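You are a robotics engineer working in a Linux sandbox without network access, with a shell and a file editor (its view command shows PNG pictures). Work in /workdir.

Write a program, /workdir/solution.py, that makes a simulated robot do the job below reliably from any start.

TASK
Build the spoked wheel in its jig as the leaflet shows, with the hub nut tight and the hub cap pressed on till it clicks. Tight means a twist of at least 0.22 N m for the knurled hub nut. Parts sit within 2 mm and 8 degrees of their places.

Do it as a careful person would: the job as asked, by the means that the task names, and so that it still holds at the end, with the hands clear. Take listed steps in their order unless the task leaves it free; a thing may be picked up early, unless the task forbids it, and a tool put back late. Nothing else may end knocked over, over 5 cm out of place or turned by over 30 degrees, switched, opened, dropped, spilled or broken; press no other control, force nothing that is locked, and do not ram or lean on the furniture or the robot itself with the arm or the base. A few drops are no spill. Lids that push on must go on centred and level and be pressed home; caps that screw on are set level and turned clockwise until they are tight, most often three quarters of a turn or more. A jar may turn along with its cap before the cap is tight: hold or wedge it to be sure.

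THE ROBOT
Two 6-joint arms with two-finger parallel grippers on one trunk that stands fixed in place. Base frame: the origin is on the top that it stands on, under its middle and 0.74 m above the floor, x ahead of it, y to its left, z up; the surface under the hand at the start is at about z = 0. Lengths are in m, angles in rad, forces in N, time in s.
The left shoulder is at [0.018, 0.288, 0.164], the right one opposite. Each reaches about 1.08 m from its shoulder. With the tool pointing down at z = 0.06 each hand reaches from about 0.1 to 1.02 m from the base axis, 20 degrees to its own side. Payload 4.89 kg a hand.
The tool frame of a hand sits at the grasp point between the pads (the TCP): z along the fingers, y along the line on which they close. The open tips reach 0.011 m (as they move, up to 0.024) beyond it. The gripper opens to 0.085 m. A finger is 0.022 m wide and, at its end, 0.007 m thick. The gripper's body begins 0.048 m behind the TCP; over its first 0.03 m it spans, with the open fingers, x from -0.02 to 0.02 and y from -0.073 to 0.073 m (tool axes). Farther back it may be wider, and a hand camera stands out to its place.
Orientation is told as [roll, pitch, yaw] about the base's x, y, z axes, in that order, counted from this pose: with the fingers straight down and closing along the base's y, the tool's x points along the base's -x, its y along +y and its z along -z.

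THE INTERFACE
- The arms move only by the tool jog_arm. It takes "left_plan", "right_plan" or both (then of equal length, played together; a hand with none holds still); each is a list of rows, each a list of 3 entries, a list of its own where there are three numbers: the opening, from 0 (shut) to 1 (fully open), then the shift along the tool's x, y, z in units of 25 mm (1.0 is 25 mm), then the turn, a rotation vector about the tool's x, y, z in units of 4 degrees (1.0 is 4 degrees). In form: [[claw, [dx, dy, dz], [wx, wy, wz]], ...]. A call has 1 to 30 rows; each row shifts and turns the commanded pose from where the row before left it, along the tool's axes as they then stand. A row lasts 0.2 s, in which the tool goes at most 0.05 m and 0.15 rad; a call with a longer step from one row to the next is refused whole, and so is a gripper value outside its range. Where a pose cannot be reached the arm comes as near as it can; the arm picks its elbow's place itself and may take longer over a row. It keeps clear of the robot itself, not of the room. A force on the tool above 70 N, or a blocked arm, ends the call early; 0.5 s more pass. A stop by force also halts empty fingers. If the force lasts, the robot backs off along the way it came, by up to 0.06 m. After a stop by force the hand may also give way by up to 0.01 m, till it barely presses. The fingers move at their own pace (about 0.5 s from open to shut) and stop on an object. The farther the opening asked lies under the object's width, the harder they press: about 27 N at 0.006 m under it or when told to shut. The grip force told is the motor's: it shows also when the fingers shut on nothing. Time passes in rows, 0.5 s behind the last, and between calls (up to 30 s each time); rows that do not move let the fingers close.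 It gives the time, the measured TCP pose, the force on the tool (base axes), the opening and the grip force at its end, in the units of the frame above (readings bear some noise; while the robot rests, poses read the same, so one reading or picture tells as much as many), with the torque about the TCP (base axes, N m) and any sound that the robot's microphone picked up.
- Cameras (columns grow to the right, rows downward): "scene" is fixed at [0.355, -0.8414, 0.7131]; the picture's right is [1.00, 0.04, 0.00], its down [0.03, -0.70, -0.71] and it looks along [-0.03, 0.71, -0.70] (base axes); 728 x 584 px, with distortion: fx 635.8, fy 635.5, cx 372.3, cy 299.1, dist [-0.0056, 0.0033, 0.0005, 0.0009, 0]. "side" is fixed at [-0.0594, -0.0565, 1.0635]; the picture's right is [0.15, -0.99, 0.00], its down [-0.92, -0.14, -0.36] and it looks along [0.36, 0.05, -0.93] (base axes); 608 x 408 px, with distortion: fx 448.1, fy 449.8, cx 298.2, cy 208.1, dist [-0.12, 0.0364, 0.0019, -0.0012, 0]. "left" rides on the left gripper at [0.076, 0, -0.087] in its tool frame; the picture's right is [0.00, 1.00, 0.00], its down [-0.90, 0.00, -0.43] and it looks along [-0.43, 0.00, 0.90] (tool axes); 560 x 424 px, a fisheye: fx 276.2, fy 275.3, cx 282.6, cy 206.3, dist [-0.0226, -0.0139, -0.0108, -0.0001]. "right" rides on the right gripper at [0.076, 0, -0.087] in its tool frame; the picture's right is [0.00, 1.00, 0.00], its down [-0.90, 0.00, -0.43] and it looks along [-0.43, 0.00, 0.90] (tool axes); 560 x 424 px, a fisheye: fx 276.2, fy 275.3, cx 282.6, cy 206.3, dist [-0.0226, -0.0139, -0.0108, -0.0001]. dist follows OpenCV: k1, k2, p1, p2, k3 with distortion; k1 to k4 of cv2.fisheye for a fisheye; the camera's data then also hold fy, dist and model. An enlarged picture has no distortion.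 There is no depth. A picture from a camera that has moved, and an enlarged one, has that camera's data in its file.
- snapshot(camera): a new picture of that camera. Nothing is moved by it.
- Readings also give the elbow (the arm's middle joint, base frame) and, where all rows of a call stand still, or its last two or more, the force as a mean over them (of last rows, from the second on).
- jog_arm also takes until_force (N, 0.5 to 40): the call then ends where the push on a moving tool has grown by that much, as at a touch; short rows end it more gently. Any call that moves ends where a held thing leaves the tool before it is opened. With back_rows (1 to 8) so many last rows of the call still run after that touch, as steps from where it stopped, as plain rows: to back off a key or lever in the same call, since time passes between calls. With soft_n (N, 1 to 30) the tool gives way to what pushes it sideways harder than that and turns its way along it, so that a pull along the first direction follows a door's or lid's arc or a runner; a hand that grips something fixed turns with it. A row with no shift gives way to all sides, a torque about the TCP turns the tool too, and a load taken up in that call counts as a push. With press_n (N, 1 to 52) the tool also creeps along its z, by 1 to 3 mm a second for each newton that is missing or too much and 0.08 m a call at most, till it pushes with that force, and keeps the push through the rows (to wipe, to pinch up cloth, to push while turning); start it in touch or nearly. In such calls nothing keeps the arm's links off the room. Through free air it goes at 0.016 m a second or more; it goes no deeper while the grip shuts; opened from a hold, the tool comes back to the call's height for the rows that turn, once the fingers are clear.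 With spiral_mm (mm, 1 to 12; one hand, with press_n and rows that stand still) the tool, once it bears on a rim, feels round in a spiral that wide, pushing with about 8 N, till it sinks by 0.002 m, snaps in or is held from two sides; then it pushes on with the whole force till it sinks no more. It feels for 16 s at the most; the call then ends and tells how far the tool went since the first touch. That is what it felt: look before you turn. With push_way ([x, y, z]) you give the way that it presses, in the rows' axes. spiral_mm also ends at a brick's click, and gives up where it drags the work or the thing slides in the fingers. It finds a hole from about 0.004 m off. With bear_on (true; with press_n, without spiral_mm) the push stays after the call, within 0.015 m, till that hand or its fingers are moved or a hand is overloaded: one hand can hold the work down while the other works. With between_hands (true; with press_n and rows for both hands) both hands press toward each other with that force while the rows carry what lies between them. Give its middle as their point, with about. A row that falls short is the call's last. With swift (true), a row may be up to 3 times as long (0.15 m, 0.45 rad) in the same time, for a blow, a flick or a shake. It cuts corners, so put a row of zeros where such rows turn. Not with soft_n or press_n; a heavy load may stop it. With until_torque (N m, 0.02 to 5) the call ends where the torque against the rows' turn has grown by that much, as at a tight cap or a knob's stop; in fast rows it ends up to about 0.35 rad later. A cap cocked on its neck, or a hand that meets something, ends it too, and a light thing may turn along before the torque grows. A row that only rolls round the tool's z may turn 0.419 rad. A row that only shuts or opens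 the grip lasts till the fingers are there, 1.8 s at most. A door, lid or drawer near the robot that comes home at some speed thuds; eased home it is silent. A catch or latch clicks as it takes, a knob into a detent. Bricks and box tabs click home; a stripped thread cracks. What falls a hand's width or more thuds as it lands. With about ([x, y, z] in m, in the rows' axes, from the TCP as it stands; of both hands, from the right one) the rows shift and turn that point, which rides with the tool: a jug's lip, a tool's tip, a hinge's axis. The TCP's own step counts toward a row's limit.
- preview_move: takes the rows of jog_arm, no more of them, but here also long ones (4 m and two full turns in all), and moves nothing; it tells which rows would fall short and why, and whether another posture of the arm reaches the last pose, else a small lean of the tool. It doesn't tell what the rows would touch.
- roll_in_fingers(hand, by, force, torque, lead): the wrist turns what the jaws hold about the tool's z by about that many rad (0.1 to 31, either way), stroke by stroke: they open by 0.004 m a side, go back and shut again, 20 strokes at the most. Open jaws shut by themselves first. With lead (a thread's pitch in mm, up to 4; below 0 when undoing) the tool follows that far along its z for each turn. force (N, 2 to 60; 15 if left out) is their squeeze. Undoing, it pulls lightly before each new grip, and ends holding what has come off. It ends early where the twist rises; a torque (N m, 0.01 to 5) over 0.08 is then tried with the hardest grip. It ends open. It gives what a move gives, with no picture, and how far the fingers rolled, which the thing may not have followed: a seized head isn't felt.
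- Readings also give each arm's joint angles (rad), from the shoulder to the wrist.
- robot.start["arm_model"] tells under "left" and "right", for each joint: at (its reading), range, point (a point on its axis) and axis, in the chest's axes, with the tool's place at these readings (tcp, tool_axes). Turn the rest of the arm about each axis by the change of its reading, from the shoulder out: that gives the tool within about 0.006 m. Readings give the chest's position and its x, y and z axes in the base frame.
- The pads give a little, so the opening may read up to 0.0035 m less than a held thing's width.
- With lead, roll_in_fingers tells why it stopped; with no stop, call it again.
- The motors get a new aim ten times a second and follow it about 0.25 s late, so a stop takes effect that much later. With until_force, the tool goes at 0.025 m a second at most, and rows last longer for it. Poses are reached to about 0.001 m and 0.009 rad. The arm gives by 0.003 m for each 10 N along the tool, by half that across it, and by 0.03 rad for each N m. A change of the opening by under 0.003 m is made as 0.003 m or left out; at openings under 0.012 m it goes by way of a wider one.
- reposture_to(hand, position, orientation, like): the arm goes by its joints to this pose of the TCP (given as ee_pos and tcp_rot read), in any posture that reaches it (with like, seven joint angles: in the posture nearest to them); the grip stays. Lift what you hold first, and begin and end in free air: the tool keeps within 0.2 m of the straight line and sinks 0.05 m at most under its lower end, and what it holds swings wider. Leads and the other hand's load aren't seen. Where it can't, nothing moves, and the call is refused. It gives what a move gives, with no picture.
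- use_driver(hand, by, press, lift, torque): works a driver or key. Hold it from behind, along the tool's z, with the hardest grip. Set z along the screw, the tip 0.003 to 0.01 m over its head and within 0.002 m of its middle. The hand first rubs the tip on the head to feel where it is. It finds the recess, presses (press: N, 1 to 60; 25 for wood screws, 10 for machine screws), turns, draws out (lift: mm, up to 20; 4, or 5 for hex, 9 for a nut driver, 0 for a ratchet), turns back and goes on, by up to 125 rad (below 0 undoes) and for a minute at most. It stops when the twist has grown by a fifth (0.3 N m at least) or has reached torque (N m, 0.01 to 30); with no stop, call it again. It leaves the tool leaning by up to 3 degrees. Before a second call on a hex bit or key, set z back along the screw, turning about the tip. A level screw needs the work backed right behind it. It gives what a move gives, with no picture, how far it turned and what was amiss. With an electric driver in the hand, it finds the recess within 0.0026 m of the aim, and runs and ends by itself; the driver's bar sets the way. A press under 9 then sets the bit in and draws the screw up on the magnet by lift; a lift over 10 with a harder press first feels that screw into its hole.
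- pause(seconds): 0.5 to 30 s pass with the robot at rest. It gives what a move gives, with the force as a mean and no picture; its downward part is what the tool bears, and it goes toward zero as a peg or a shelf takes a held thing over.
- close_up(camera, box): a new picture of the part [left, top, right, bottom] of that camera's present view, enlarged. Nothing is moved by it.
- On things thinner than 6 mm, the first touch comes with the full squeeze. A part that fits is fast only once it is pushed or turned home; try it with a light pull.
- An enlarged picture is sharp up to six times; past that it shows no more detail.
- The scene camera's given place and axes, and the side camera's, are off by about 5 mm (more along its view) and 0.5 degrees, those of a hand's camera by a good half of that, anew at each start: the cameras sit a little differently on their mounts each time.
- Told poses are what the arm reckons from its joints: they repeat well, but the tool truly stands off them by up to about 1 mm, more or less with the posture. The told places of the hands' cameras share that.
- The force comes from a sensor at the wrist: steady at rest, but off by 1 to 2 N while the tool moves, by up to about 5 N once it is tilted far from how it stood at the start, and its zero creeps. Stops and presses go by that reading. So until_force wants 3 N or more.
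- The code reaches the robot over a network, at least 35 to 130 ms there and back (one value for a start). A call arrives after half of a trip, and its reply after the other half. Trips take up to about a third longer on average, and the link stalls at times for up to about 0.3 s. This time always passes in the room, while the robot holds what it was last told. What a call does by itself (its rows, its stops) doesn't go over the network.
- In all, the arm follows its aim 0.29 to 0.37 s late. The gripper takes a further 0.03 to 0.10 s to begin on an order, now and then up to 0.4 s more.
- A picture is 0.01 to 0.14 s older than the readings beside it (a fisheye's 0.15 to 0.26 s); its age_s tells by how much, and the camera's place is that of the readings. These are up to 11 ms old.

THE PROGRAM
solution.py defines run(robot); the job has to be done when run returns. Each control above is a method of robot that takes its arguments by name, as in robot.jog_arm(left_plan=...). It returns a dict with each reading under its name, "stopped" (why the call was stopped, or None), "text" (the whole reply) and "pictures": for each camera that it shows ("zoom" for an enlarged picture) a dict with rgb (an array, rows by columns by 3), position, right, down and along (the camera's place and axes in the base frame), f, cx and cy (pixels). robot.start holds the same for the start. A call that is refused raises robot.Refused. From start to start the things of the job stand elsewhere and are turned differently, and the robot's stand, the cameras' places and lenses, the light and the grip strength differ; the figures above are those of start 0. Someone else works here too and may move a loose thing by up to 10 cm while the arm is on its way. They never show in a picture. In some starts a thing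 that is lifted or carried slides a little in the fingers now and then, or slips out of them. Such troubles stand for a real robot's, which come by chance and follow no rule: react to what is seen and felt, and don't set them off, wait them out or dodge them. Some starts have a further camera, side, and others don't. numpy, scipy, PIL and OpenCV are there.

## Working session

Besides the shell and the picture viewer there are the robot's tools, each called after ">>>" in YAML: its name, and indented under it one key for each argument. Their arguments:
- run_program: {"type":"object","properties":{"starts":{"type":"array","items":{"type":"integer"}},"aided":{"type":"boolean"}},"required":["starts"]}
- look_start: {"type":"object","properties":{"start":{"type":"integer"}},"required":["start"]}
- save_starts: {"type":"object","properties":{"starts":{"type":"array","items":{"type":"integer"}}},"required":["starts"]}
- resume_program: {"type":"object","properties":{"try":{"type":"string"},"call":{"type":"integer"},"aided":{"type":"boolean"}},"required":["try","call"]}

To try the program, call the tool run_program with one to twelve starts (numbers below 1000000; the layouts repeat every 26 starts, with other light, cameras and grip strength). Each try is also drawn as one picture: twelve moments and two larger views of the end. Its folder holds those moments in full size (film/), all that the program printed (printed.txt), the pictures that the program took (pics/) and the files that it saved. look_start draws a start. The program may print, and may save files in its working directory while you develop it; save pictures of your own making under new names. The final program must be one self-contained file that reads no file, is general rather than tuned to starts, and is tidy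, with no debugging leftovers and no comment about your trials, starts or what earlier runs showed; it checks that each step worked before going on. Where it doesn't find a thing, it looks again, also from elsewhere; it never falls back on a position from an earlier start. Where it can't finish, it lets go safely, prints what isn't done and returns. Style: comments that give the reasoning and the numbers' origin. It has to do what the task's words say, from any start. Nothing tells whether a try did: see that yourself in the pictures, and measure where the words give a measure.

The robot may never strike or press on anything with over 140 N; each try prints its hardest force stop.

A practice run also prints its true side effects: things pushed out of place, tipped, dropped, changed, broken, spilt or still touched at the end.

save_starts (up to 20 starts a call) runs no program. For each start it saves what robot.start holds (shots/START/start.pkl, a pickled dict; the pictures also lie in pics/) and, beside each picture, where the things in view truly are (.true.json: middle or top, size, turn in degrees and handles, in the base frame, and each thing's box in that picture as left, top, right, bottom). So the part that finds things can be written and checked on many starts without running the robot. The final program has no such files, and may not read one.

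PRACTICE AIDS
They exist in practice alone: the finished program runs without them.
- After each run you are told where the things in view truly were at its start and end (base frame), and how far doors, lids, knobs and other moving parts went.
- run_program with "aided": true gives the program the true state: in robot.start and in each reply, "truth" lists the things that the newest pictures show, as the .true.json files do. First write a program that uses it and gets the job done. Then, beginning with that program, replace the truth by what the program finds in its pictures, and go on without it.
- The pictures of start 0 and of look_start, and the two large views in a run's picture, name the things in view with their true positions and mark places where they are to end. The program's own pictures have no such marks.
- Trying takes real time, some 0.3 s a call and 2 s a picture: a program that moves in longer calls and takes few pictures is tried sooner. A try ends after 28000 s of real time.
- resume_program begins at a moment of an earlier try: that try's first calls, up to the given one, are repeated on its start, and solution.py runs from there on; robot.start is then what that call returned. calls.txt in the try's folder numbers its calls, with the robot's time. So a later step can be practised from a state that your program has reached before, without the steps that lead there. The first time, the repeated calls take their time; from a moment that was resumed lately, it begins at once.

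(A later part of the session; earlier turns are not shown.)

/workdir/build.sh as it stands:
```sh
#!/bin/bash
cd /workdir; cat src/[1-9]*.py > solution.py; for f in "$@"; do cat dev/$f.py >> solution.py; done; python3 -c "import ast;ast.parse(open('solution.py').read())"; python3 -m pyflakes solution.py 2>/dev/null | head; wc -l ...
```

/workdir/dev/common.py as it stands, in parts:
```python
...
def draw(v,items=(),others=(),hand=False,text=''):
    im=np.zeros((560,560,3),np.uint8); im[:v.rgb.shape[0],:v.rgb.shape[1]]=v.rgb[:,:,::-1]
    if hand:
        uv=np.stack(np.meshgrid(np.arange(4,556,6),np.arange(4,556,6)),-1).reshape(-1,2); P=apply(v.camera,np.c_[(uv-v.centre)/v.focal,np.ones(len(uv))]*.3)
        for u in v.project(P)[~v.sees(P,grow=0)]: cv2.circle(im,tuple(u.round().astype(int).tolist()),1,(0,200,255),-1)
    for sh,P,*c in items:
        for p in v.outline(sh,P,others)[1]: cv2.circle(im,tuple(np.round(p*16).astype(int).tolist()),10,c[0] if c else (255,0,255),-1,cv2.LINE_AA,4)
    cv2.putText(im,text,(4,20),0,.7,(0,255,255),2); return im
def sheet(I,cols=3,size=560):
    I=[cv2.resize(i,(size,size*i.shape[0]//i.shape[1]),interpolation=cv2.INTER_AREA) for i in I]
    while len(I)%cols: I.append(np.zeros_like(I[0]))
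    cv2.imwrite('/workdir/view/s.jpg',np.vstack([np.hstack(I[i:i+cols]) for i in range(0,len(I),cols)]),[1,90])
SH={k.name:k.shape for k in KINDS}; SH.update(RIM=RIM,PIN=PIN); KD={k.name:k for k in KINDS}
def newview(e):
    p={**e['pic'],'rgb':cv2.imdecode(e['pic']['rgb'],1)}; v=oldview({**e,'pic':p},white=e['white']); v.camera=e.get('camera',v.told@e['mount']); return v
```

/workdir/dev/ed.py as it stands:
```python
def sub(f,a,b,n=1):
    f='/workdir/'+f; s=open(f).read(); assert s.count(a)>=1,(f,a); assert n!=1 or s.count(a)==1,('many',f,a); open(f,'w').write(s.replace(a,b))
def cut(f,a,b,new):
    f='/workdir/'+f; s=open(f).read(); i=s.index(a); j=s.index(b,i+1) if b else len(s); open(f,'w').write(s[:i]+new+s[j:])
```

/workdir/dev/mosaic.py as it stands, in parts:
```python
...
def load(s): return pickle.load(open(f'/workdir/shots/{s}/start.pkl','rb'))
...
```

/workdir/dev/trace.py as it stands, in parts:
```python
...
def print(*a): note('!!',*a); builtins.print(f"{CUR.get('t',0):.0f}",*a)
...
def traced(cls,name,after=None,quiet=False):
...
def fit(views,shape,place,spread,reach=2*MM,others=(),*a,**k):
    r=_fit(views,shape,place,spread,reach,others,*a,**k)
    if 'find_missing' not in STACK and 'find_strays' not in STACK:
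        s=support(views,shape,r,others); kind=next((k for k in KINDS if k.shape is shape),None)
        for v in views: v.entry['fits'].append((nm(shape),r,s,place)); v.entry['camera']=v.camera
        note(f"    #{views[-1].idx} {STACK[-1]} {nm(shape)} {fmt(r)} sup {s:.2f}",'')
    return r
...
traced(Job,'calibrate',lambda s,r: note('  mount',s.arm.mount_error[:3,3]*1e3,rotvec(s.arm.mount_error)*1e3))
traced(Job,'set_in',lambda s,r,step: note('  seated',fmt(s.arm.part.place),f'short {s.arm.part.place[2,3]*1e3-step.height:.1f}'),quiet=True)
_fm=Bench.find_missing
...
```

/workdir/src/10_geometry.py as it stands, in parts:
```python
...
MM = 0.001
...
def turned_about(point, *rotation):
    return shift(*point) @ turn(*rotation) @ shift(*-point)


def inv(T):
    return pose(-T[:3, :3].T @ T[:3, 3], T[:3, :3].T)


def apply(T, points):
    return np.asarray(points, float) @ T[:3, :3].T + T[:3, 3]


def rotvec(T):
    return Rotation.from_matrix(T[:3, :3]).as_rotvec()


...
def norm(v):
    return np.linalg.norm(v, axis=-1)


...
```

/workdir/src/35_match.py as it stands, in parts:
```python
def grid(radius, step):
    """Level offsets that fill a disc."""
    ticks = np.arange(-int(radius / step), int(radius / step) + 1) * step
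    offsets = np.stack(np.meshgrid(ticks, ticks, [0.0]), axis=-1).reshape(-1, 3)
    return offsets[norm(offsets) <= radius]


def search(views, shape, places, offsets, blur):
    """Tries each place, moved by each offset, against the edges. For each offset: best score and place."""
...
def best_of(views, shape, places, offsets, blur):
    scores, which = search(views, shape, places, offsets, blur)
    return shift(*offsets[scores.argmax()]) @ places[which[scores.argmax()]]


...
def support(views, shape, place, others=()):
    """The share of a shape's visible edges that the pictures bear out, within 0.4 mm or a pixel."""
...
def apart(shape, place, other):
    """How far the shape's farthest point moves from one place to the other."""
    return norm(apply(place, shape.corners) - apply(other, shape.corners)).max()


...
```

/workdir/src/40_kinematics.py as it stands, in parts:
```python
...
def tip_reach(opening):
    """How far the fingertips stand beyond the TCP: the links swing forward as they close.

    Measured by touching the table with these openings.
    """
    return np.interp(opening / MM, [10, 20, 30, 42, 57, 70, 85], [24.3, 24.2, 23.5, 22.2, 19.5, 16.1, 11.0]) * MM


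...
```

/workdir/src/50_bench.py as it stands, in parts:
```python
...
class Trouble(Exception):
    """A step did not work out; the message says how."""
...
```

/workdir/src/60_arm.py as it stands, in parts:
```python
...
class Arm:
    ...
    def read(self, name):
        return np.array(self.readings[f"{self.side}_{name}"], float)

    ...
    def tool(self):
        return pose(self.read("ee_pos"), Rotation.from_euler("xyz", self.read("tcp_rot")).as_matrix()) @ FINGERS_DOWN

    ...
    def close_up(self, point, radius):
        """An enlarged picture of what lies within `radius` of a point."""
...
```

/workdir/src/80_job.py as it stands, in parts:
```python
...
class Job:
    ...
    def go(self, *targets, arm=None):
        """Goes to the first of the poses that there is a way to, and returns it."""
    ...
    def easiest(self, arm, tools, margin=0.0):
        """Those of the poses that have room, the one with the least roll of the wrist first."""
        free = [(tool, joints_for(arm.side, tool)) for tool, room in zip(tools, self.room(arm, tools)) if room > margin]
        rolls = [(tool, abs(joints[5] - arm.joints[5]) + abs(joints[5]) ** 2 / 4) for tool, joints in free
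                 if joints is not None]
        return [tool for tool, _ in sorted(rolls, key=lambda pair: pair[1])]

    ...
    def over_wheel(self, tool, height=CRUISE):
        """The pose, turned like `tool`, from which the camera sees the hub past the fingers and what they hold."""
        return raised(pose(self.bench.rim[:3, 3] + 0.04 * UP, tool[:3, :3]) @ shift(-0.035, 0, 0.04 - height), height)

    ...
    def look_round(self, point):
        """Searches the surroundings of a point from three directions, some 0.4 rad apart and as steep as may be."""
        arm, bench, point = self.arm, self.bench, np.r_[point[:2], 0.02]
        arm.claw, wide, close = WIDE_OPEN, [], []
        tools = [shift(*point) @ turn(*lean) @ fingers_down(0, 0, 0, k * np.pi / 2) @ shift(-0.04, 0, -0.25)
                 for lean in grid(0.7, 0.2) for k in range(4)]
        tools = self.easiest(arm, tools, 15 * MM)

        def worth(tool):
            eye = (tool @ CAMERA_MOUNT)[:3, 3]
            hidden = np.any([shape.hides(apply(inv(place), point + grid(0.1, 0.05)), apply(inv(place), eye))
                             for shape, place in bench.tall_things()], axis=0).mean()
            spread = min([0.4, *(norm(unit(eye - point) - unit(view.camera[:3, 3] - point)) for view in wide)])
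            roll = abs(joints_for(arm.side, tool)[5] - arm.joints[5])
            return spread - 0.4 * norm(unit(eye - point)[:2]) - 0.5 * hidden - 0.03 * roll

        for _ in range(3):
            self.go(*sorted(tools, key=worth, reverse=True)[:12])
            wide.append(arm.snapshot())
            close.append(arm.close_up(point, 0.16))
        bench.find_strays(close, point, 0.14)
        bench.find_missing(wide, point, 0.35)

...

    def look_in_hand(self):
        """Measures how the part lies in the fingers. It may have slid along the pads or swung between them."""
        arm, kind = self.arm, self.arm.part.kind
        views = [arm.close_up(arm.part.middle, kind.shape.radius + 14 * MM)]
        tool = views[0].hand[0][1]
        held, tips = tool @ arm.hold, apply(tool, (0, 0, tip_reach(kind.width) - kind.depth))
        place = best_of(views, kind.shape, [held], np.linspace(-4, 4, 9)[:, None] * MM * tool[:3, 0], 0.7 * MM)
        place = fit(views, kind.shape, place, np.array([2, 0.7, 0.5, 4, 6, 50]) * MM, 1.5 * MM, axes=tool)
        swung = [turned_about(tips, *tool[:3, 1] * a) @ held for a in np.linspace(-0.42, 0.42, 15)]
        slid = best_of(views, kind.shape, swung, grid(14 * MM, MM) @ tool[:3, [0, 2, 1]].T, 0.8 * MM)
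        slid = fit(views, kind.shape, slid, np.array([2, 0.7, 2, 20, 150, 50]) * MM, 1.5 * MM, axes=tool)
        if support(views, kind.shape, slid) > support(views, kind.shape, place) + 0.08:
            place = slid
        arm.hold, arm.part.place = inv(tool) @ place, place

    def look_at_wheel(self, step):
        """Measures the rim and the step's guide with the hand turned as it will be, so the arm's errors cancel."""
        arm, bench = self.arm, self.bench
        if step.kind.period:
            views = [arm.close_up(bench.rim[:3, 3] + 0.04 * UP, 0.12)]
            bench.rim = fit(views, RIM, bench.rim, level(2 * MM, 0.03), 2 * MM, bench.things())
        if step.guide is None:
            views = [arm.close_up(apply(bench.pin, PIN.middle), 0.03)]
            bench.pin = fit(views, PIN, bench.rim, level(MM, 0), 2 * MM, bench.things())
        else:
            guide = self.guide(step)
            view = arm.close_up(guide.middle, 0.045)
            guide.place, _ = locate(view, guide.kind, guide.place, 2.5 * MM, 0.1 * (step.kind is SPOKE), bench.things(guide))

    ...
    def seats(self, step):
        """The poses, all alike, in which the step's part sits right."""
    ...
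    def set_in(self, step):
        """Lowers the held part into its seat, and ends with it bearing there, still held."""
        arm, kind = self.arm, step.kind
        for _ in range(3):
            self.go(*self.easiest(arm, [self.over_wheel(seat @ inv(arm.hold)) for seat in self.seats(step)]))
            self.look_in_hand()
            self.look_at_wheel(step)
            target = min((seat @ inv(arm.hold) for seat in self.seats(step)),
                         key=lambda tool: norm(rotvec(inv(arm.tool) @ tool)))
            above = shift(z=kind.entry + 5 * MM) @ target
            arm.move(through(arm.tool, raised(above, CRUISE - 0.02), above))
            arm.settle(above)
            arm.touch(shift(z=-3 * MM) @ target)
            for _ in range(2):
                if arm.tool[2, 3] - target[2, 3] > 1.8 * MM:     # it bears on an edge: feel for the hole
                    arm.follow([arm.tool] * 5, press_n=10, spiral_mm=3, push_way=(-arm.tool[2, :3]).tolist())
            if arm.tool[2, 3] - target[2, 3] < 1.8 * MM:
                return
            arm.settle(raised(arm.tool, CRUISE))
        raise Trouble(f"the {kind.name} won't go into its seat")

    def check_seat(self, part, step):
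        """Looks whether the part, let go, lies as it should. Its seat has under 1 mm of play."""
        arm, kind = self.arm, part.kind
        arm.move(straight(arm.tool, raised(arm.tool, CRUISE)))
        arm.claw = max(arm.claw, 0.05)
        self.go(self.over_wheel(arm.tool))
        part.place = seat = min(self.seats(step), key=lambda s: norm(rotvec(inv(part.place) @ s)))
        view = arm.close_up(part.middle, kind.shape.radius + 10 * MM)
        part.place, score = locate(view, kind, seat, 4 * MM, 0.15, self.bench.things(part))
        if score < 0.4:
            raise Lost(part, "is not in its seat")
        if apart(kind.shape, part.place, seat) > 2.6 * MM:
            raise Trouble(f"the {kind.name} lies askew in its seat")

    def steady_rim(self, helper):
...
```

View /workdir/view/s.jpg

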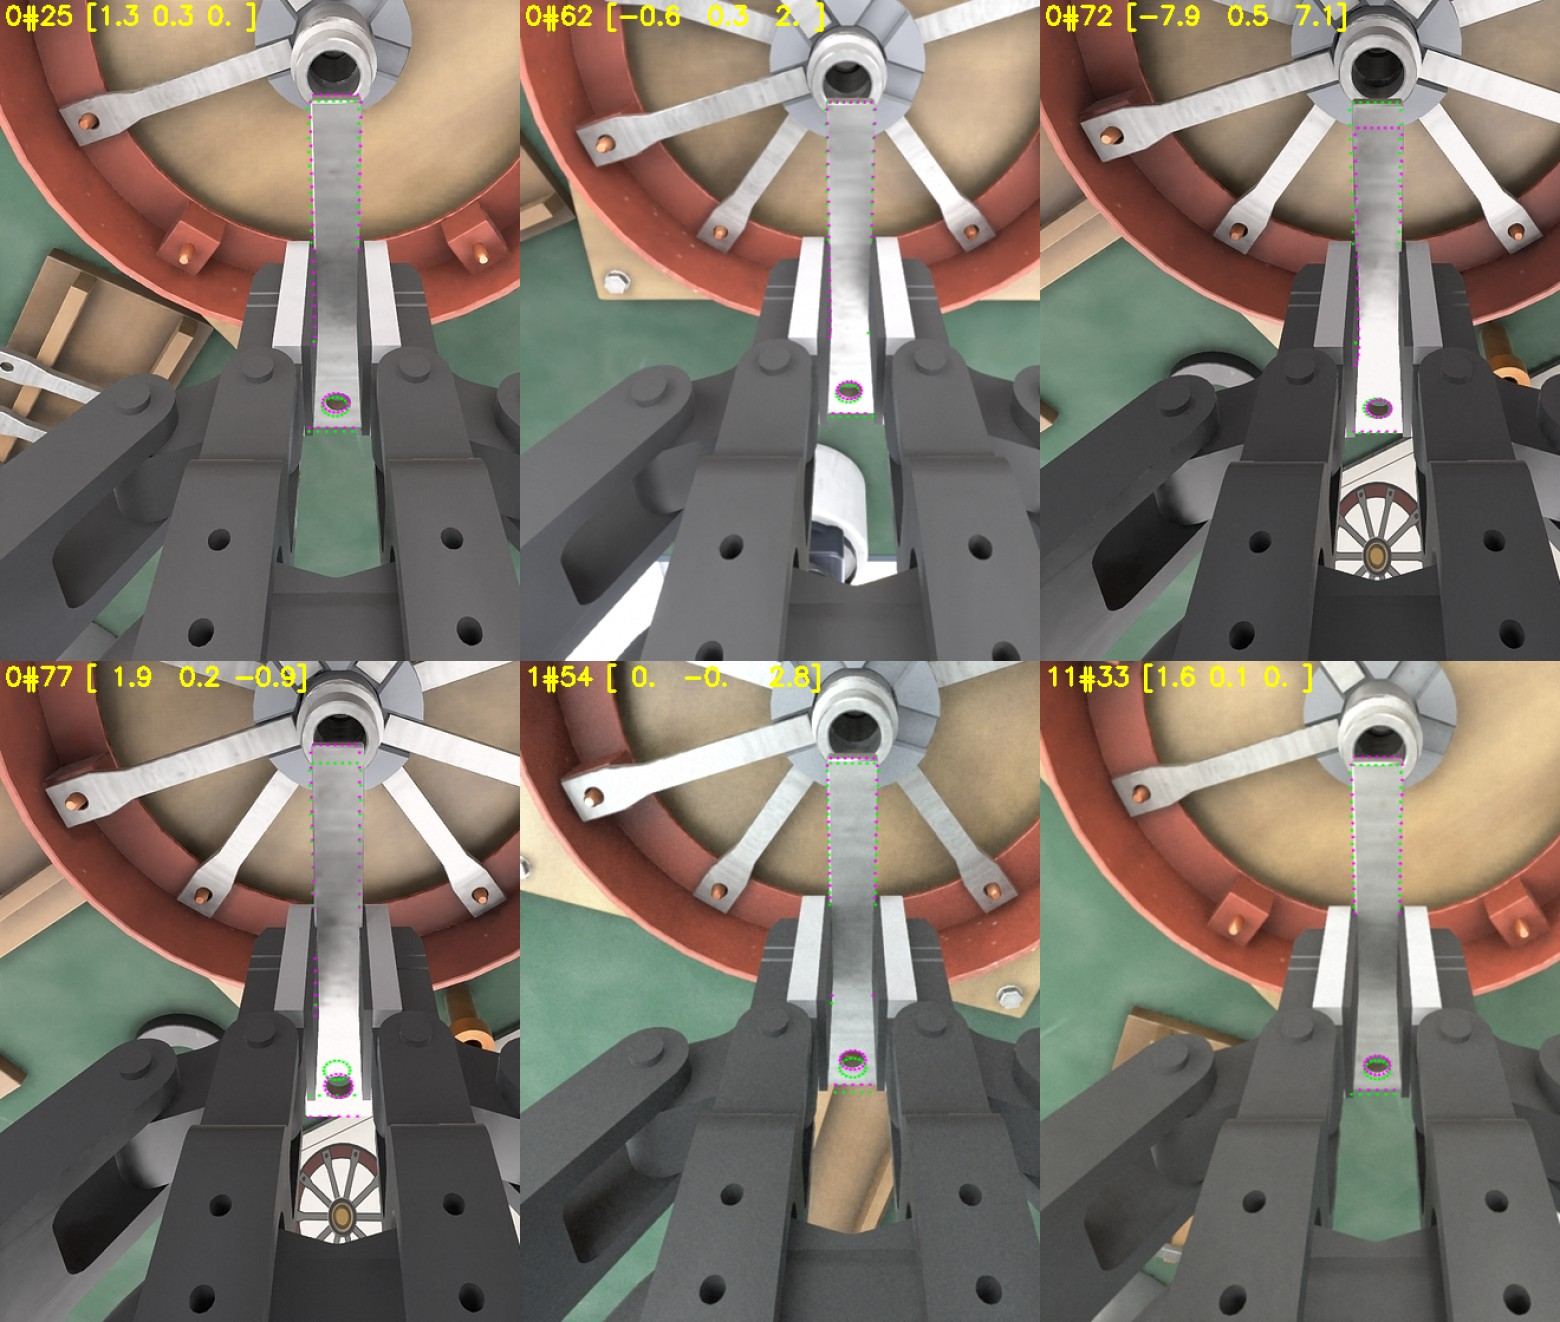

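```bash
cd /workdir && cat > dev/t11.py <<'E'
exec(open('dev/common.py').read())
E=pickle.load(open('dev/inhand.pkl','rb'))
I=[]
for e in E:
    v=newview(e); held=v.tool@e['hold']; a,b=e['fits'][:2]; P=b[1] if b[2]>a[2]+.08 else a[1]; S=SH[e['kind']]
    d=apply(inv(v.tool)@P,S.middle)-apply(e['hold'],S.middle); r=np.degrees(rotvec(inv(v.tool)@P@inv(e['hold'])))
    if norm(d)>.0015 or abs(r[1])>2:
        print(e['id'],e['kind'],(d*1e3).round(1),r.round(1),f'{support([v],S,held):.2f} {a[2]:.2f} {b[2]:.2f}')
        if e['id'] not in('0#62','0#72','0#77','1#54','11#33'): I.append(draw(v,[(S,held,(0,255,0)),(S,P)],text=e['id']+f' {(d*1e3).round(1)}'))
sheet(I[:12],4,390)
E
python3 dev/t11.py
```

```text
0#62 spoke [-0.6  0.3  2. ] [ 0.  -0.6  0. ] 0.54 0.78 0.94
0#72 spoke [-7.9  0.5  7.1] [0.  0.2 0.1] 0.61 0.72 0.82
0#77 spoke [ 1.9  0.2 -0.9] [ -0.  -10.   -0.4] 0.26 0.49 0.67
1#54 spoke [ 0.  -0.   2.8] [ 0.  -0.5 -0.1] 0.47 0.72 0.89
11#33 spoke [1.6 0.1 0. ] [0.  0.  0.2] 0.53 0.81 0.71
14#25 spoke [2.1 0.2 0. ] [0.  0.  0.5] 0.27 0.83 0.75
23#59 spoke [ 1.   0.3 -2. ] [ 0.   0.2 -0. ] 0.43 0.61 0.69
23#69 spoke [-1.9  0.4  3.3] [ 0.  -3.2  0.3] 0.27 0.71 0.83
24#91 cap [ 5.5  0.2 -5.6] [  0.  -24.7   0. ] 0.76 0.82 0.91
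24#93 cap [-4.9  0.1  4.9] [-0.1 -0.5 -0.2] 0.43 0.60 0.93
4#59 spoke [0.2 0.2 0.2] [0. 3. 0.] 0.60 0.72 0.94
8#91 cap [-0.6  0.4  0.1] [-0.1  3.3  0.1] 0.64 0.85 0.97
```

View /workdir/view/s.jpg

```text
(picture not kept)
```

```bash
cd /workdir && cat > dev/t12.py <<'E'
exec(open('dev/common.py').read())
import re
E={e['id']:e for e in pickle.load(open('dev/inhand.pkl','rb'))}; V=lambda s: np.array(s.split(),float); S=SH['spoke']
R=[]
for f in sorted(glob.glob('runs/021_start*/trace.txt')):
    for blk in open(f).read().split('do_step')[1:]:
        if 'spoke' not in blk[:15] or 'check_seat' not in blk or blk.count('inhand')!=1: continue
        e=E[f.split('start')[1][:-10]+re.search(r'(#\d+) in_hand',blk)[1]]
        c=re.search(r'check_seat spoke \[(.*?)\] yaw (\S+)',blk); s=re.search(r'seated \[(.*?)\] yaw (\S+).*short (\S+)',blk)
        v=newview(e); T=v.tool; held=T@e['hold']; a,b=e['fits'][:2]; P=b[1] if b[2]>a[2]+.08 else a[1]
        true=P[:3,3]+(V(c[1])-V(s[1]))*MM
        out=[held,P]
        for sx,sz in((.5,1.2),(1,1.2),(.3,1.2),(2,2)):
            g=best_of([v],S,[held],np.linspace(-3,3,7)[:,None]*MM*T[:3,2],.7*MM)
            out.append(fit([v],S,g,np.array([sx,.7,sz,4,6,50])*MM,1.5*MM,axes=T))
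        R.append(([(o[:3,3]-true)@T[:3,:3]*1e3 for o in out],'spiral' in blk,e['hand'],[support([v],S,o) for o in out],e['id']))
D=np.array([r[0] for r in R]); sp=np.array([r[1] for r in R]); lf=np.array([r[2]=='left' for r in R]); SU=np.array([r[3] for r in R])
np.set_printoptions(precision=2)
for n,m in(('right',~sp&~lf),('left',~sp&lf)):
    print(n); print(np.c_[np.median(D[m],0),D[m].std(0),np.percentile(SU[m],[5,50],axis=0).T])
np.set_printoptions(precision=1)
for r in R:
    if r[1]: print(r[4],r[2],np.array(r[0])[:,0],np.array(r[0])[:,1],np.round(r[3],2).tolist())
E
python3 dev/t12.py
```

```text
right
[[ 0.23 -0.29 -0.47  0.82  0.38  1.19  0.27  0.7 ]
 [ 0.1  -0.13 -0.5   0.74  0.38  0.4   0.7   0.85]
 [ 0.22 -0.1  -0.64  0.81  0.39  0.88  0.68  0.81]
 [ 0.18 -0.08 -0.6   0.78  0.39  0.88  0.69  0.83]
 [ 0.22 -0.11 -0.65  0.81  0.39  0.88  0.67  0.8 ]
 [ 0.12 -0.09 -0.59  0.76  0.39  0.91  0.7   0.84]]
left
[[ 0.17 -0.15 -0.2   0.51  0.33  0.41  0.39  0.69]
 [ 0.01 -0.16 -0.2   0.46  0.31  0.44  0.78  0.85]
 [ 0.14 -0.12 -0.48  0.52  0.31  0.44  0.71  0.83]
 [ 0.1  -0.12 -0.53  0.5   0.33  0.46  0.72  0.84]
 [ 0.15 -0.12 -0.5   0.51  0.31  0.44  0.7   0.84]
 [ 0.15 -0.09 -0.56  0.43  0.32  0.38  0.76  0.84]]
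0#72 right [ 4.9 -2.9  4.9  4.7  4.9  4.7] [-0.9 -0.5 -0.6 -0.6 -0.6 -0.5] [0.61, 0.82, 0.72, 0.72, 0.72, 0.72]
1#54 left [0.7 0.7 0.7 0.7 0.7 0.9] [0.2 0.2 0.  0.3 0.1 0.2] [0.47, 0.89, 0.93, 0.94, 0.87, 0.92]
10#54 left [0.2 0.2 0.2 0.2 0.2 0.3] [ 0.4 -0.1 -0.1 -0.1 -0.1  0. ] [0.8, 0.88, 0.91, 0.91, 0.91, 0.76]
11#33 right [1.6 3.2 1.6 1.6 1.6 1.8] [-0.2 -0.2 -0.1 -0.1 -0.1 -0.1] [0.53, 0.81, 0.85, 0.85, 0.85, 0.85]
11#55 left [-0.6 -0.4 -0.6 -0.5 -0.6 -0.6] [-0.7 -0.6 -0.6 -0.6 -0.6 -0.6] [0.64, 0.84, 0.81, 0.81, 0.81, 0.81]
14#15 right [ 0.1 -1.1  0.1  0.1  0.1  0.1] [-1.3 -0.6 -0.7 -0.7 -0.7 -0.7] [0.44, 0.88, 0.92, 0.92, 0.92, 0.92]
17#15 right [ 0.3 -0.6  0.4  0.5  0.3  0.6] [-0.4 -0.   0.   0.   0.   0. ] [0.67, 0.93, 0.95, 0.95, 0.95, 0.95]
23#59 left [-1.1 -0.1 -1.1 -0.9 -1.1 -0.8] [0.8 1.1 1.  1.  1.  1. ] [0.43, 0.69, 0.68, 0.68, 0.66, 0.67]
23#64 left [-0.6 -0.5 -0.5 -0.4 -0.6 -0.4] [0.5 0.8 0.8 0.8 0.8 0.8] [0.48, 0.78, 0.77, 0.78, 0.77, 0.78]
24#59 left [ 0.3 -0.7  0.3  0.2  0.3  0.2] [-0.3  0.   0.   0.   0.   0. ] [0.71, 0.77, 0.82, 0.82, 0.82, 0.82]
24#69 left [-0.1 -0.4 -0.1 -0.  -0.1 -0.2] [0.  0.1 0.1 0.1 0.1 0.1] [0.8, 0.93, 0.87, 0.81, 0.9, 0.93]
4#34 right [-0.2 -0.2 -0.2 -0.2 -0.2 -0.2] [-0.8 -0.6 -0.6 -0.6 -0.6 -0.6] [0.73, 0.92, 0.92, 0.92, 0.92, 0.93]
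4#59 left [ 0.2  0.5  0.2 -0.   0.2 -0.2] [-0.4 -0.3 -0.3 -0.3 -0.3 -0.3] [0.6, 0.94, 0.81, 0.87, 0.81, 0.89]
4#64 left [ 0.4 -0.7  0.4  0.3  0.4  0.3] [-0.4 -0.3 -0.3 -0.3 -0.3 -0.3] [0.53, 0.83, 0.83, 0.83, 0.83, 0.83]
```

```bash
cd /workdir && cat > /tmp/e3.py <<'E'
exec(open('/workdir/dev/ed.py').read())
f='src/80_job.py'
cut(f,"    def look_in_hand","    def look_at_wheel",'''    def look_in_hand(self, doubt):
        """Measures how the part lies in the fingers: as it was gripped, when only its depth is unsure, or slid and
        swung. Free to do that, a fit always gains a little, so it has to gain much unless there is doubt already."""
        arm, kind = self.arm, self.arm.part.kind
        views = [arm.close_up(arm.part.middle, kind.shape.radius + 14 * MM)]
        tool = views[0].hand[0][1]
        held, tips = tool @ arm.hold, apply(tool, (0, 0, tip_reach(kind.width) - kind.depth))
        place = best_of(views, kind.shape, [held], np.linspace(-3, 3, 7)[:, None] * MM * tool[:3, 2], 0.7 * MM)
        place = fit(views, kind.shape, place, np.array([1.2, 0.7, 1.6, 4, 6, 50]) * MM, 1.5 * MM, axes=tool)
        swung = [turned_about(tips, *tool[:3, 1] * a) @ held for a in np.linspace(-0.42, 0.42, 15)]
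        slid = best_of(views, kind.shape, swung, grid(14 * MM, MM) @ tool[:3, [0, 2, 1]].T, 0.8 * MM)
        slid = fit(views, kind.shape, slid, np.array([2, 0.7, 2, 20, 150, 50]) * MM, 1.5 * MM, axes=tool)
        if support(views, kind.shape, slid) > support(views, kind.shape, place) + (0.08 if doubt else 0.18):
            place = slid
        arm.hold, arm.part.place = inv(tool) @ place, place

''')
sub(f,"""        for _ in range(3):
            self.go(*self.easiest(arm, [self.over_wheel(""","""        for attempt in range(3):
            self.go(*self.easiest(arm, [self.over_wheel(""")
sub(f,"self.look_in_hand()","self.look_in_hand(doubt=attempt > 0)")
sub(f,"""        if apart(kind.shape, part.place, seat) > 2.6 * MM:
            raise Trouble(f"the {kind.name} lies askew in its seat")
""","""        if apart(kind.shape, part.place, seat) > 2 * MM:
            self.look_at_wheel(step)        # setting the part in may have shifted the wheel in its jig
            if min(apart(kind.shape, part.place, seat) for seat in self.seats(step)) > 2.6 * MM:
                raise Trouble(f"the {kind.name} lies askew in its seat")
""")
sub('dev/trace.py',"traced(Job,'set_in',","traced(Job,'run_nut_down',quiet=True)\ntraced(Job,'set_in',")
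E
python3 /tmp/e3.py; ./build.sh trace drops
```

```text
1928 solution.py
```

>>> run_program:
  starts: [21,13,2]
  aided: true

```text
start 21: the program ran to its end; ended at 300 s after 188 calls; force stops 1, the hardest at 70 N; side effects: none; picture: runs/023_start21/film.png
truly, at the start (base frame, m): wheel hub middle [0.321, 0.379, 0.031], turned 86.0 degrees; slotted hub ring middle [0.278, 0.244, 0.008], turned -155.0 degrees; hub cover middle [0.596, -0.203, 0.005], turned 49.0 degrees; steel spoke middle [0.098, 0.289, 0.022], turned 23.0 degrees; steel spoke middle [0.114, 0.254, 0.022], turned 23.0 degrees; steel spoke middle [0.13, 0.218, 0.022], turned 25.0 degrees; steel spoke middle [0.146, 0.183, 0.022], turned 26.0 degrees; steel spoke middle [0.162, 0.147, 0.022], turned 24.0 degrees; steel spoke middle [0.225, -0.213, 0.022], turned -10.0 degrees; steel spoke middle [0.217, -0.251, 0.022], turned -12.0 degrees; steel spoke middle [0.21, -0.29, 0.022], turned -13.0 degrees; steel spoke middle [0.202, -0.328, 0.022], turned -12.0 degrees; steel spoke middle [0.195, -0.366, 0.022], turned -10.0 degrees; flanged axle bush middle [0.319, -0.252, 0.018], turned 40.0 degrees; knurled hub nut middle [0.54, -0.357, 0.006], turned -102.0 degrees; domed hub cap middle [0.478, -0.391, 0.012], turned 85.0 degrees
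truly, at the end (base frame, m): wheel hub middle [0.306, -0.035, 0.046], turned 54.0 degrees; slotted hub ring middle [0.278, 0.244, 0.008], turned -155.0 degrees; hub cover middle [0.596, -0.203, 0.005], turned 49.0 degrees; steel spoke middle [0.126, 0.233, 0.026], turned 23.0 degrees; steel spoke middle [0.133, 0.218, 0.022], turned 20.0 degrees; steel spoke middle [0.144, 0.193, 0.022], turned 25.0 degrees; steel spoke middle [0.158, 0.162, 0.022], turned 25.0 degrees; steel spoke middle [0.203, 0.12, 0.002], turned 22.0 degrees; steel spoke middle [0.367, -0.035, 0.029], turned -1.0 degrees; steel spoke middle [0.217, -0.251, 0.022], turned -12.0 degrees; steel spoke middle [0.21, -0.29, 0.022], turned -13.0 degrees; steel spoke middle [0.202, -0.328, 0.022], turned -12.0 degrees; steel spoke middle [0.195, -0.366, 0.022], turned -10.0 degrees; flanged axle bush middle [0.319, -0.252, 0.018], turned 40.0 degrees; knurled hub nut middle [0.54, -0.357, 0.006], turned -102.0 degrees; domed hub cap middle [0.478, -0.391, 0.012], turned 85.0 degrees
97 hub: the hub DROPPED at [345. 134. 124.]
204 lower spoke 2: the spoke DROPPED at [244.  85. 127.]
237 lower spoke 2: the spoke was not between the fingers as they closed
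267 lower spoke 2: the right arm falls short of its aim
274 lower spoke 2: the right arm falls short of its aim
283 lower spoke 2: the right arm falls short of its aim
295 lower spoke 2: the spoke was not between the fingers as they closed
300 Not done: lower spoke 2, lower spoke 3, lower spoke 4, lower spoke 5, ring, upper spoke 1, upper spoke 2, upper spoke 3, upper spoke 4, upper spoke 5, cover, nut, bush, cap
300 END left 14 cpu 141 refusals 0

start 13: the program ran to its end; ended at 364 s after 232 calls; force stops 0; side effects: none; picture: runs/023_start13/film.png
truly, at the start (base frame, m): wheel hub middle [0.356, 0.279, 0.031], turned -166.0 degrees; slotted hub ring middle [0.193, 0.428, 0.008], turned 0.0 degrees; hub cover middle [0.316, -0.471, 0.005], turned 7.0 degrees; steel spoke middle [0.153, 0.284, 0.022], turned -24.0 degrees; steel spoke middle [0.138, 0.248, 0.022], turned -24.0 degrees; steel spoke middle [0.122, 0.212, 0.022], turned -23.0 degrees; steel spoke middle [0.107, 0.176, 0.022], turned -22.0 degrees; steel spoke middle [0.092, 0.14, 0.022], turned -23.0 degrees; steel spoke middle [0.23, -0.192, 0.022], turned 0.0 degrees; steel spoke middle [0.229, -0.231, 0.022], turned -2.0 degrees; steel spoke middle [0.228, -0.27, 0.022], turned -3.0 degrees; steel spoke middle [0.227, -0.308, 0.022], turned -2.0 degrees; steel spoke middle [0.225, -0.347, 0.022], turned -1.0 degrees; flanged axle bush middle [0.45, -0.008, 0.018], turned 166.0 degrees; knurled hub nut middle [0.406, -0.249, 0.006], turned 109.0 degrees; domed hub cap middle [0.426, -0.349, 0.012], turned 36.0 degrees
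truly, at the end (base frame, m): wheel hub middle [0.306, -0.035, 0.046], turned 130.0 degrees; slotted hub ring middle [0.193, 0.428, 0.008], turned 0.0 degrees; hub cover middle [0.316, -0.471, 0.005], turned 7.0 degrees; steel spoke middle [0.153, 0.284, 0.022], turned -24.0 degrees; steel spoke middle [0.138, 0.248, 0.022], turned -24.0 degrees; steel spoke middle [0.122, 0.212, 0.022], turned -23.0 degrees; steel spoke middle [0.107, 0.176, 0.022], turned -22.0 degrees; steel spoke middle [0.092, 0.14, 0.022], turned -23.0 degrees; steel spoke middle [0.366, -0.033, 0.029], turned 1.0 degrees; steel spoke middle [0.229, -0.231, 0.022], turned -2.0 degrees; steel spoke middle [0.228, -0.27, 0.022], turned -3.0 degrees; steel spoke middle [0.227, -0.309, 0.022], turned -2.0 degrees; steel spoke middle [0.225, -0.347, 0.022], turned -1.0 degrees; flanged axle bush middle [0.45, -0.008, 0.018], turned 166.0 degrees; knurled hub nut middle [0.406, -0.249, 0.006], turned 109.0 degrees; domed hub cap middle [0.426, -0.349, 0.012], turned 36.0 degrees
96 hub: the hub DROPPED at [339. 138. 125.]
182 lower spoke 1: the spoke DROPPED at [ 303. -106.  126.]
249 lower spoke 1: the spoke lies askew in its seat
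276 lower spoke 1: the spoke lies askew in its seat
303 lower spoke 1: the spoke lies askew in its seat
331 lower spoke 1: the spoke lies askew in its seat
360 lower spoke 1: the spoke lies askew in its seat
364 Not done: lower spoke 1, lower spoke 2, lower spoke 3, lower spoke 4, lower spoke 5, ring, upper spoke 1, upper spoke 2, upper spoke 3, upper spoke 4, upper spoke 5, cover, nut, bush, cap
364 END left 15 cpu 99 refusals 0

start 2: the program ran to its end; ended at 599 s after 329 calls; force stops 0; side effects: none; picture: runs/023_start2/film.png
truly, at the start (base frame, m): wheel hub middle [0.389, 0.129, 0.031], turned -29.0 degrees; slotted hub ring middle [0.432, 0.276, 0.008], turned -118.0 degrees; hub cover middle [0.321, -0.47, 0.005], turned 83.0 degrees; steel spoke middle [0.269, 0.294, 0.022], turned 2.0 degrees; steel spoke middle [0.271, 0.255, 0.022], turned 3.0 degrees; steel spoke middle [0.274, 0.216, 0.022], turned 4.0 degrees; steel spoke middle [0.276, 0.177, 0.022], turned 5.0 degrees; steel spoke middle [0.279, 0.138, 0.022], turned 4.0 degrees; steel spoke middle [0.267, -0.222, 0.022], turned 1.0 degrees; steel spoke middle [0.266, -0.261, 0.022], turned -1.0 degrees; steel spoke middle [0.266, -0.3, 0.022], turned -2.0 degrees; steel spoke middle [0.266, -0.339, 0.022], turned -1.0 degrees; steel spoke middle [0.265, -0.378, 0.022], turned 1.0 degrees; flanged axle bush middle [0.414, -0.374, 0.018], turned 128.0 degrees; knurled hub nut middle [0.087, -0.189, 0.006], turned 56.0 degrees; domed hub cap middle [0.162, -0.256, 0.012], turned 154.0 degrees
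truly, at the end (base frame, m): wheel hub middle [0.306, -0.034, 0.046], turned -15.0 degrees; slotted hub ring middle [0.443, 0.273, 0.028], turned 150.0 degrees; hub cover middle [0.321, -0.47, 0.005], turned 83.0 degrees; steel spoke middle [0.257, -0.071, 0.029], turned -145.0 degrees; steel spoke middle [0.271, 0.255, 0.022], turned 3.0 degrees; steel spoke middle [0.274, 0.216, 0.022], turned 4.0 degrees; steel spoke middle [0.325, -0.092, 0.029], turned -73.0 degrees; steel spoke middle [0.257, 0.0, 0.029], turned 144.0 degrees; steel spoke middle [0.324, 0.022, 0.029], turned 72.0 degrees; steel spoke middle [0.365, -0.034, 0.029], turned 0.0 degrees; steel spoke middle [0.266, -0.3, 0.022], turned -2.0 degrees; steel spoke middle [0.266, -0.339, 0.022], turned -1.0 degrees; steel spoke middle [0.265, -0.378, 0.022], turned 1.0 degrees; flanged axle bush middle [0.414, -0.374, 0.018], turned 128.0 degrees; knurled hub nut middle [0.087, -0.189, 0.006], turned 56.0 degrees; domed hub cap middle [0.162, -0.256, 0.012], turned 154.0 degrees
153 lower spoke 2: the spoke DROPPED at [319. -59. 127.]
314 ring: the ring was not between the fingers as they closed
427 ring: the ring seems to lie where no hand can get at it
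489 ring: the ring is caught in the wheel
501 ring: the ring seems to lie where no hand can get at it
524 ring: the ring seems to lie where no hand can get at it
564 ring: the ring seems to lie where no hand can get at it
599 Not done: ring, upper spoke 1, upper spoke 2, upper spoke 3, upper spoke 4, upper spoke 5, cover, nut, bush, cap
599 END left 10 cpu 411 refusals 0
```

```bash
cd /workdir; cat > dev/tr.sh <<'E'
#!/bin/bash
# tr.sh RUN from to
awk -v a=${2:-0} -v b=${3:-99999} '$1>=a && $1<=b' /workdir/runs/$1/trace.txt | grep -v "in_hand\|calibrate\|look_round$\| take \|do_step" | sed 's/; the commanded pose is now the measured one//; s/  */ /g' | cut -c1-${4:-210}
E
chmod +x dev/tr.sh; dev/tr.sh 023_start21 96 140; dev/tr.sh 023_start21 203 300
```

```text
 97.3 * jog_arm 44 {} | None | thud [344.5 134. 148.7] [0.4, 0.2, 0.0] [-0.02, 0.08, -0.02] 0.0404
 97.3 !! hub: the hub DROPPED at [345. 134. 124.]
 97.3 look_round 
 108.5 strays #11 [344.5 134.2 20. ] gone [] new ['hub [356.6 226.9 30.7] yaw -51 tilt 0'] [0.85, 0.55, 0.51, 0.5] 65s
 204.0 * jog_arm 113 {} | None | thud [244.2 85.2 144.9] [0.1, 0.1, -0.4] [0.0, 0.01, -0.01] 0.024
 204.0 !! lower spoke 2: the spoke DROPPED at [244. 85. 127.]
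 204.0 look_round 
 214.6 strays #28 [244. 85. 20.] gone [] new ['spoke [200.6 120.4 2. ] yaw 23 tilt 0'] [1.04, 1.04, 1.04, 1.04] 11s
 229.3 #33 look_at spoke [234.4 134.9 0. ] yaw 22.8 tilt 0.0 sup 0.95 
 232.6 touch False [-0.1 -0. 0.1] F [-0.4 -0.1 -0.2]
 233.5 * jog_arm 135 {} | stopped in row 2 (right hand): the force on the tool passed its limit at 70 N (the readings are from after the stop) | None [201.4 121.6 28. ] [0.3, -1.6, 3.7] [-0.03, -0.05, -0.01] 0.
 236.9 !! lower spoke 2: the spoke was not between the fingers as they closed
 236.9 look_round 
 246.5 strays #35 [201.2 120.9 20. ] gone [] new ['spoke [198. 128.5 2. ] yaw 22 tilt 0'] [1.05, 1.05, 1.05, 0.67] 12s
 261.7 #40 look_at spoke [231.7 142.5 -0. ] yaw 22.2 tilt 0.0 sup 0.93 
 266.8 !! lower spoke 2: the right arm falls short of its aim
 269.2 #41 look_at spoke [231.3 142.5 -0. ] yaw 22.2 tilt 0.0 sup 0.93 
 274.4 !! lower spoke 2: the right arm falls short of its aim
 276.8 #42 look_at spoke [231.4 142.8 -0. ] yaw 22.3 tilt 0.0 sup 0.96 
 283.0 !! lower spoke 2: the right arm falls short of its aim
 285.5 #43 look_at spoke [233.2 141.4 -0. ] yaw 21.4 tilt 0.0 sup 0.93 
 289.9 touch False [0.3 0.6 0.5] F [-0.1 -0.6 1.9]
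 294.8 !! lower spoke 2: the spoke was not between the fingers as they closed
 299.9 !! Not done: lower spoke 2, lower spoke 3, lower spoke 4, lower spoke 5, ring, upper spoke 1, upper spoke 2, upper spoke 3, upper spoke 4, upper spoke 5, cover, nut, bush, cap
 299.9 !! END left 14 cpu 141 refusals 0
```

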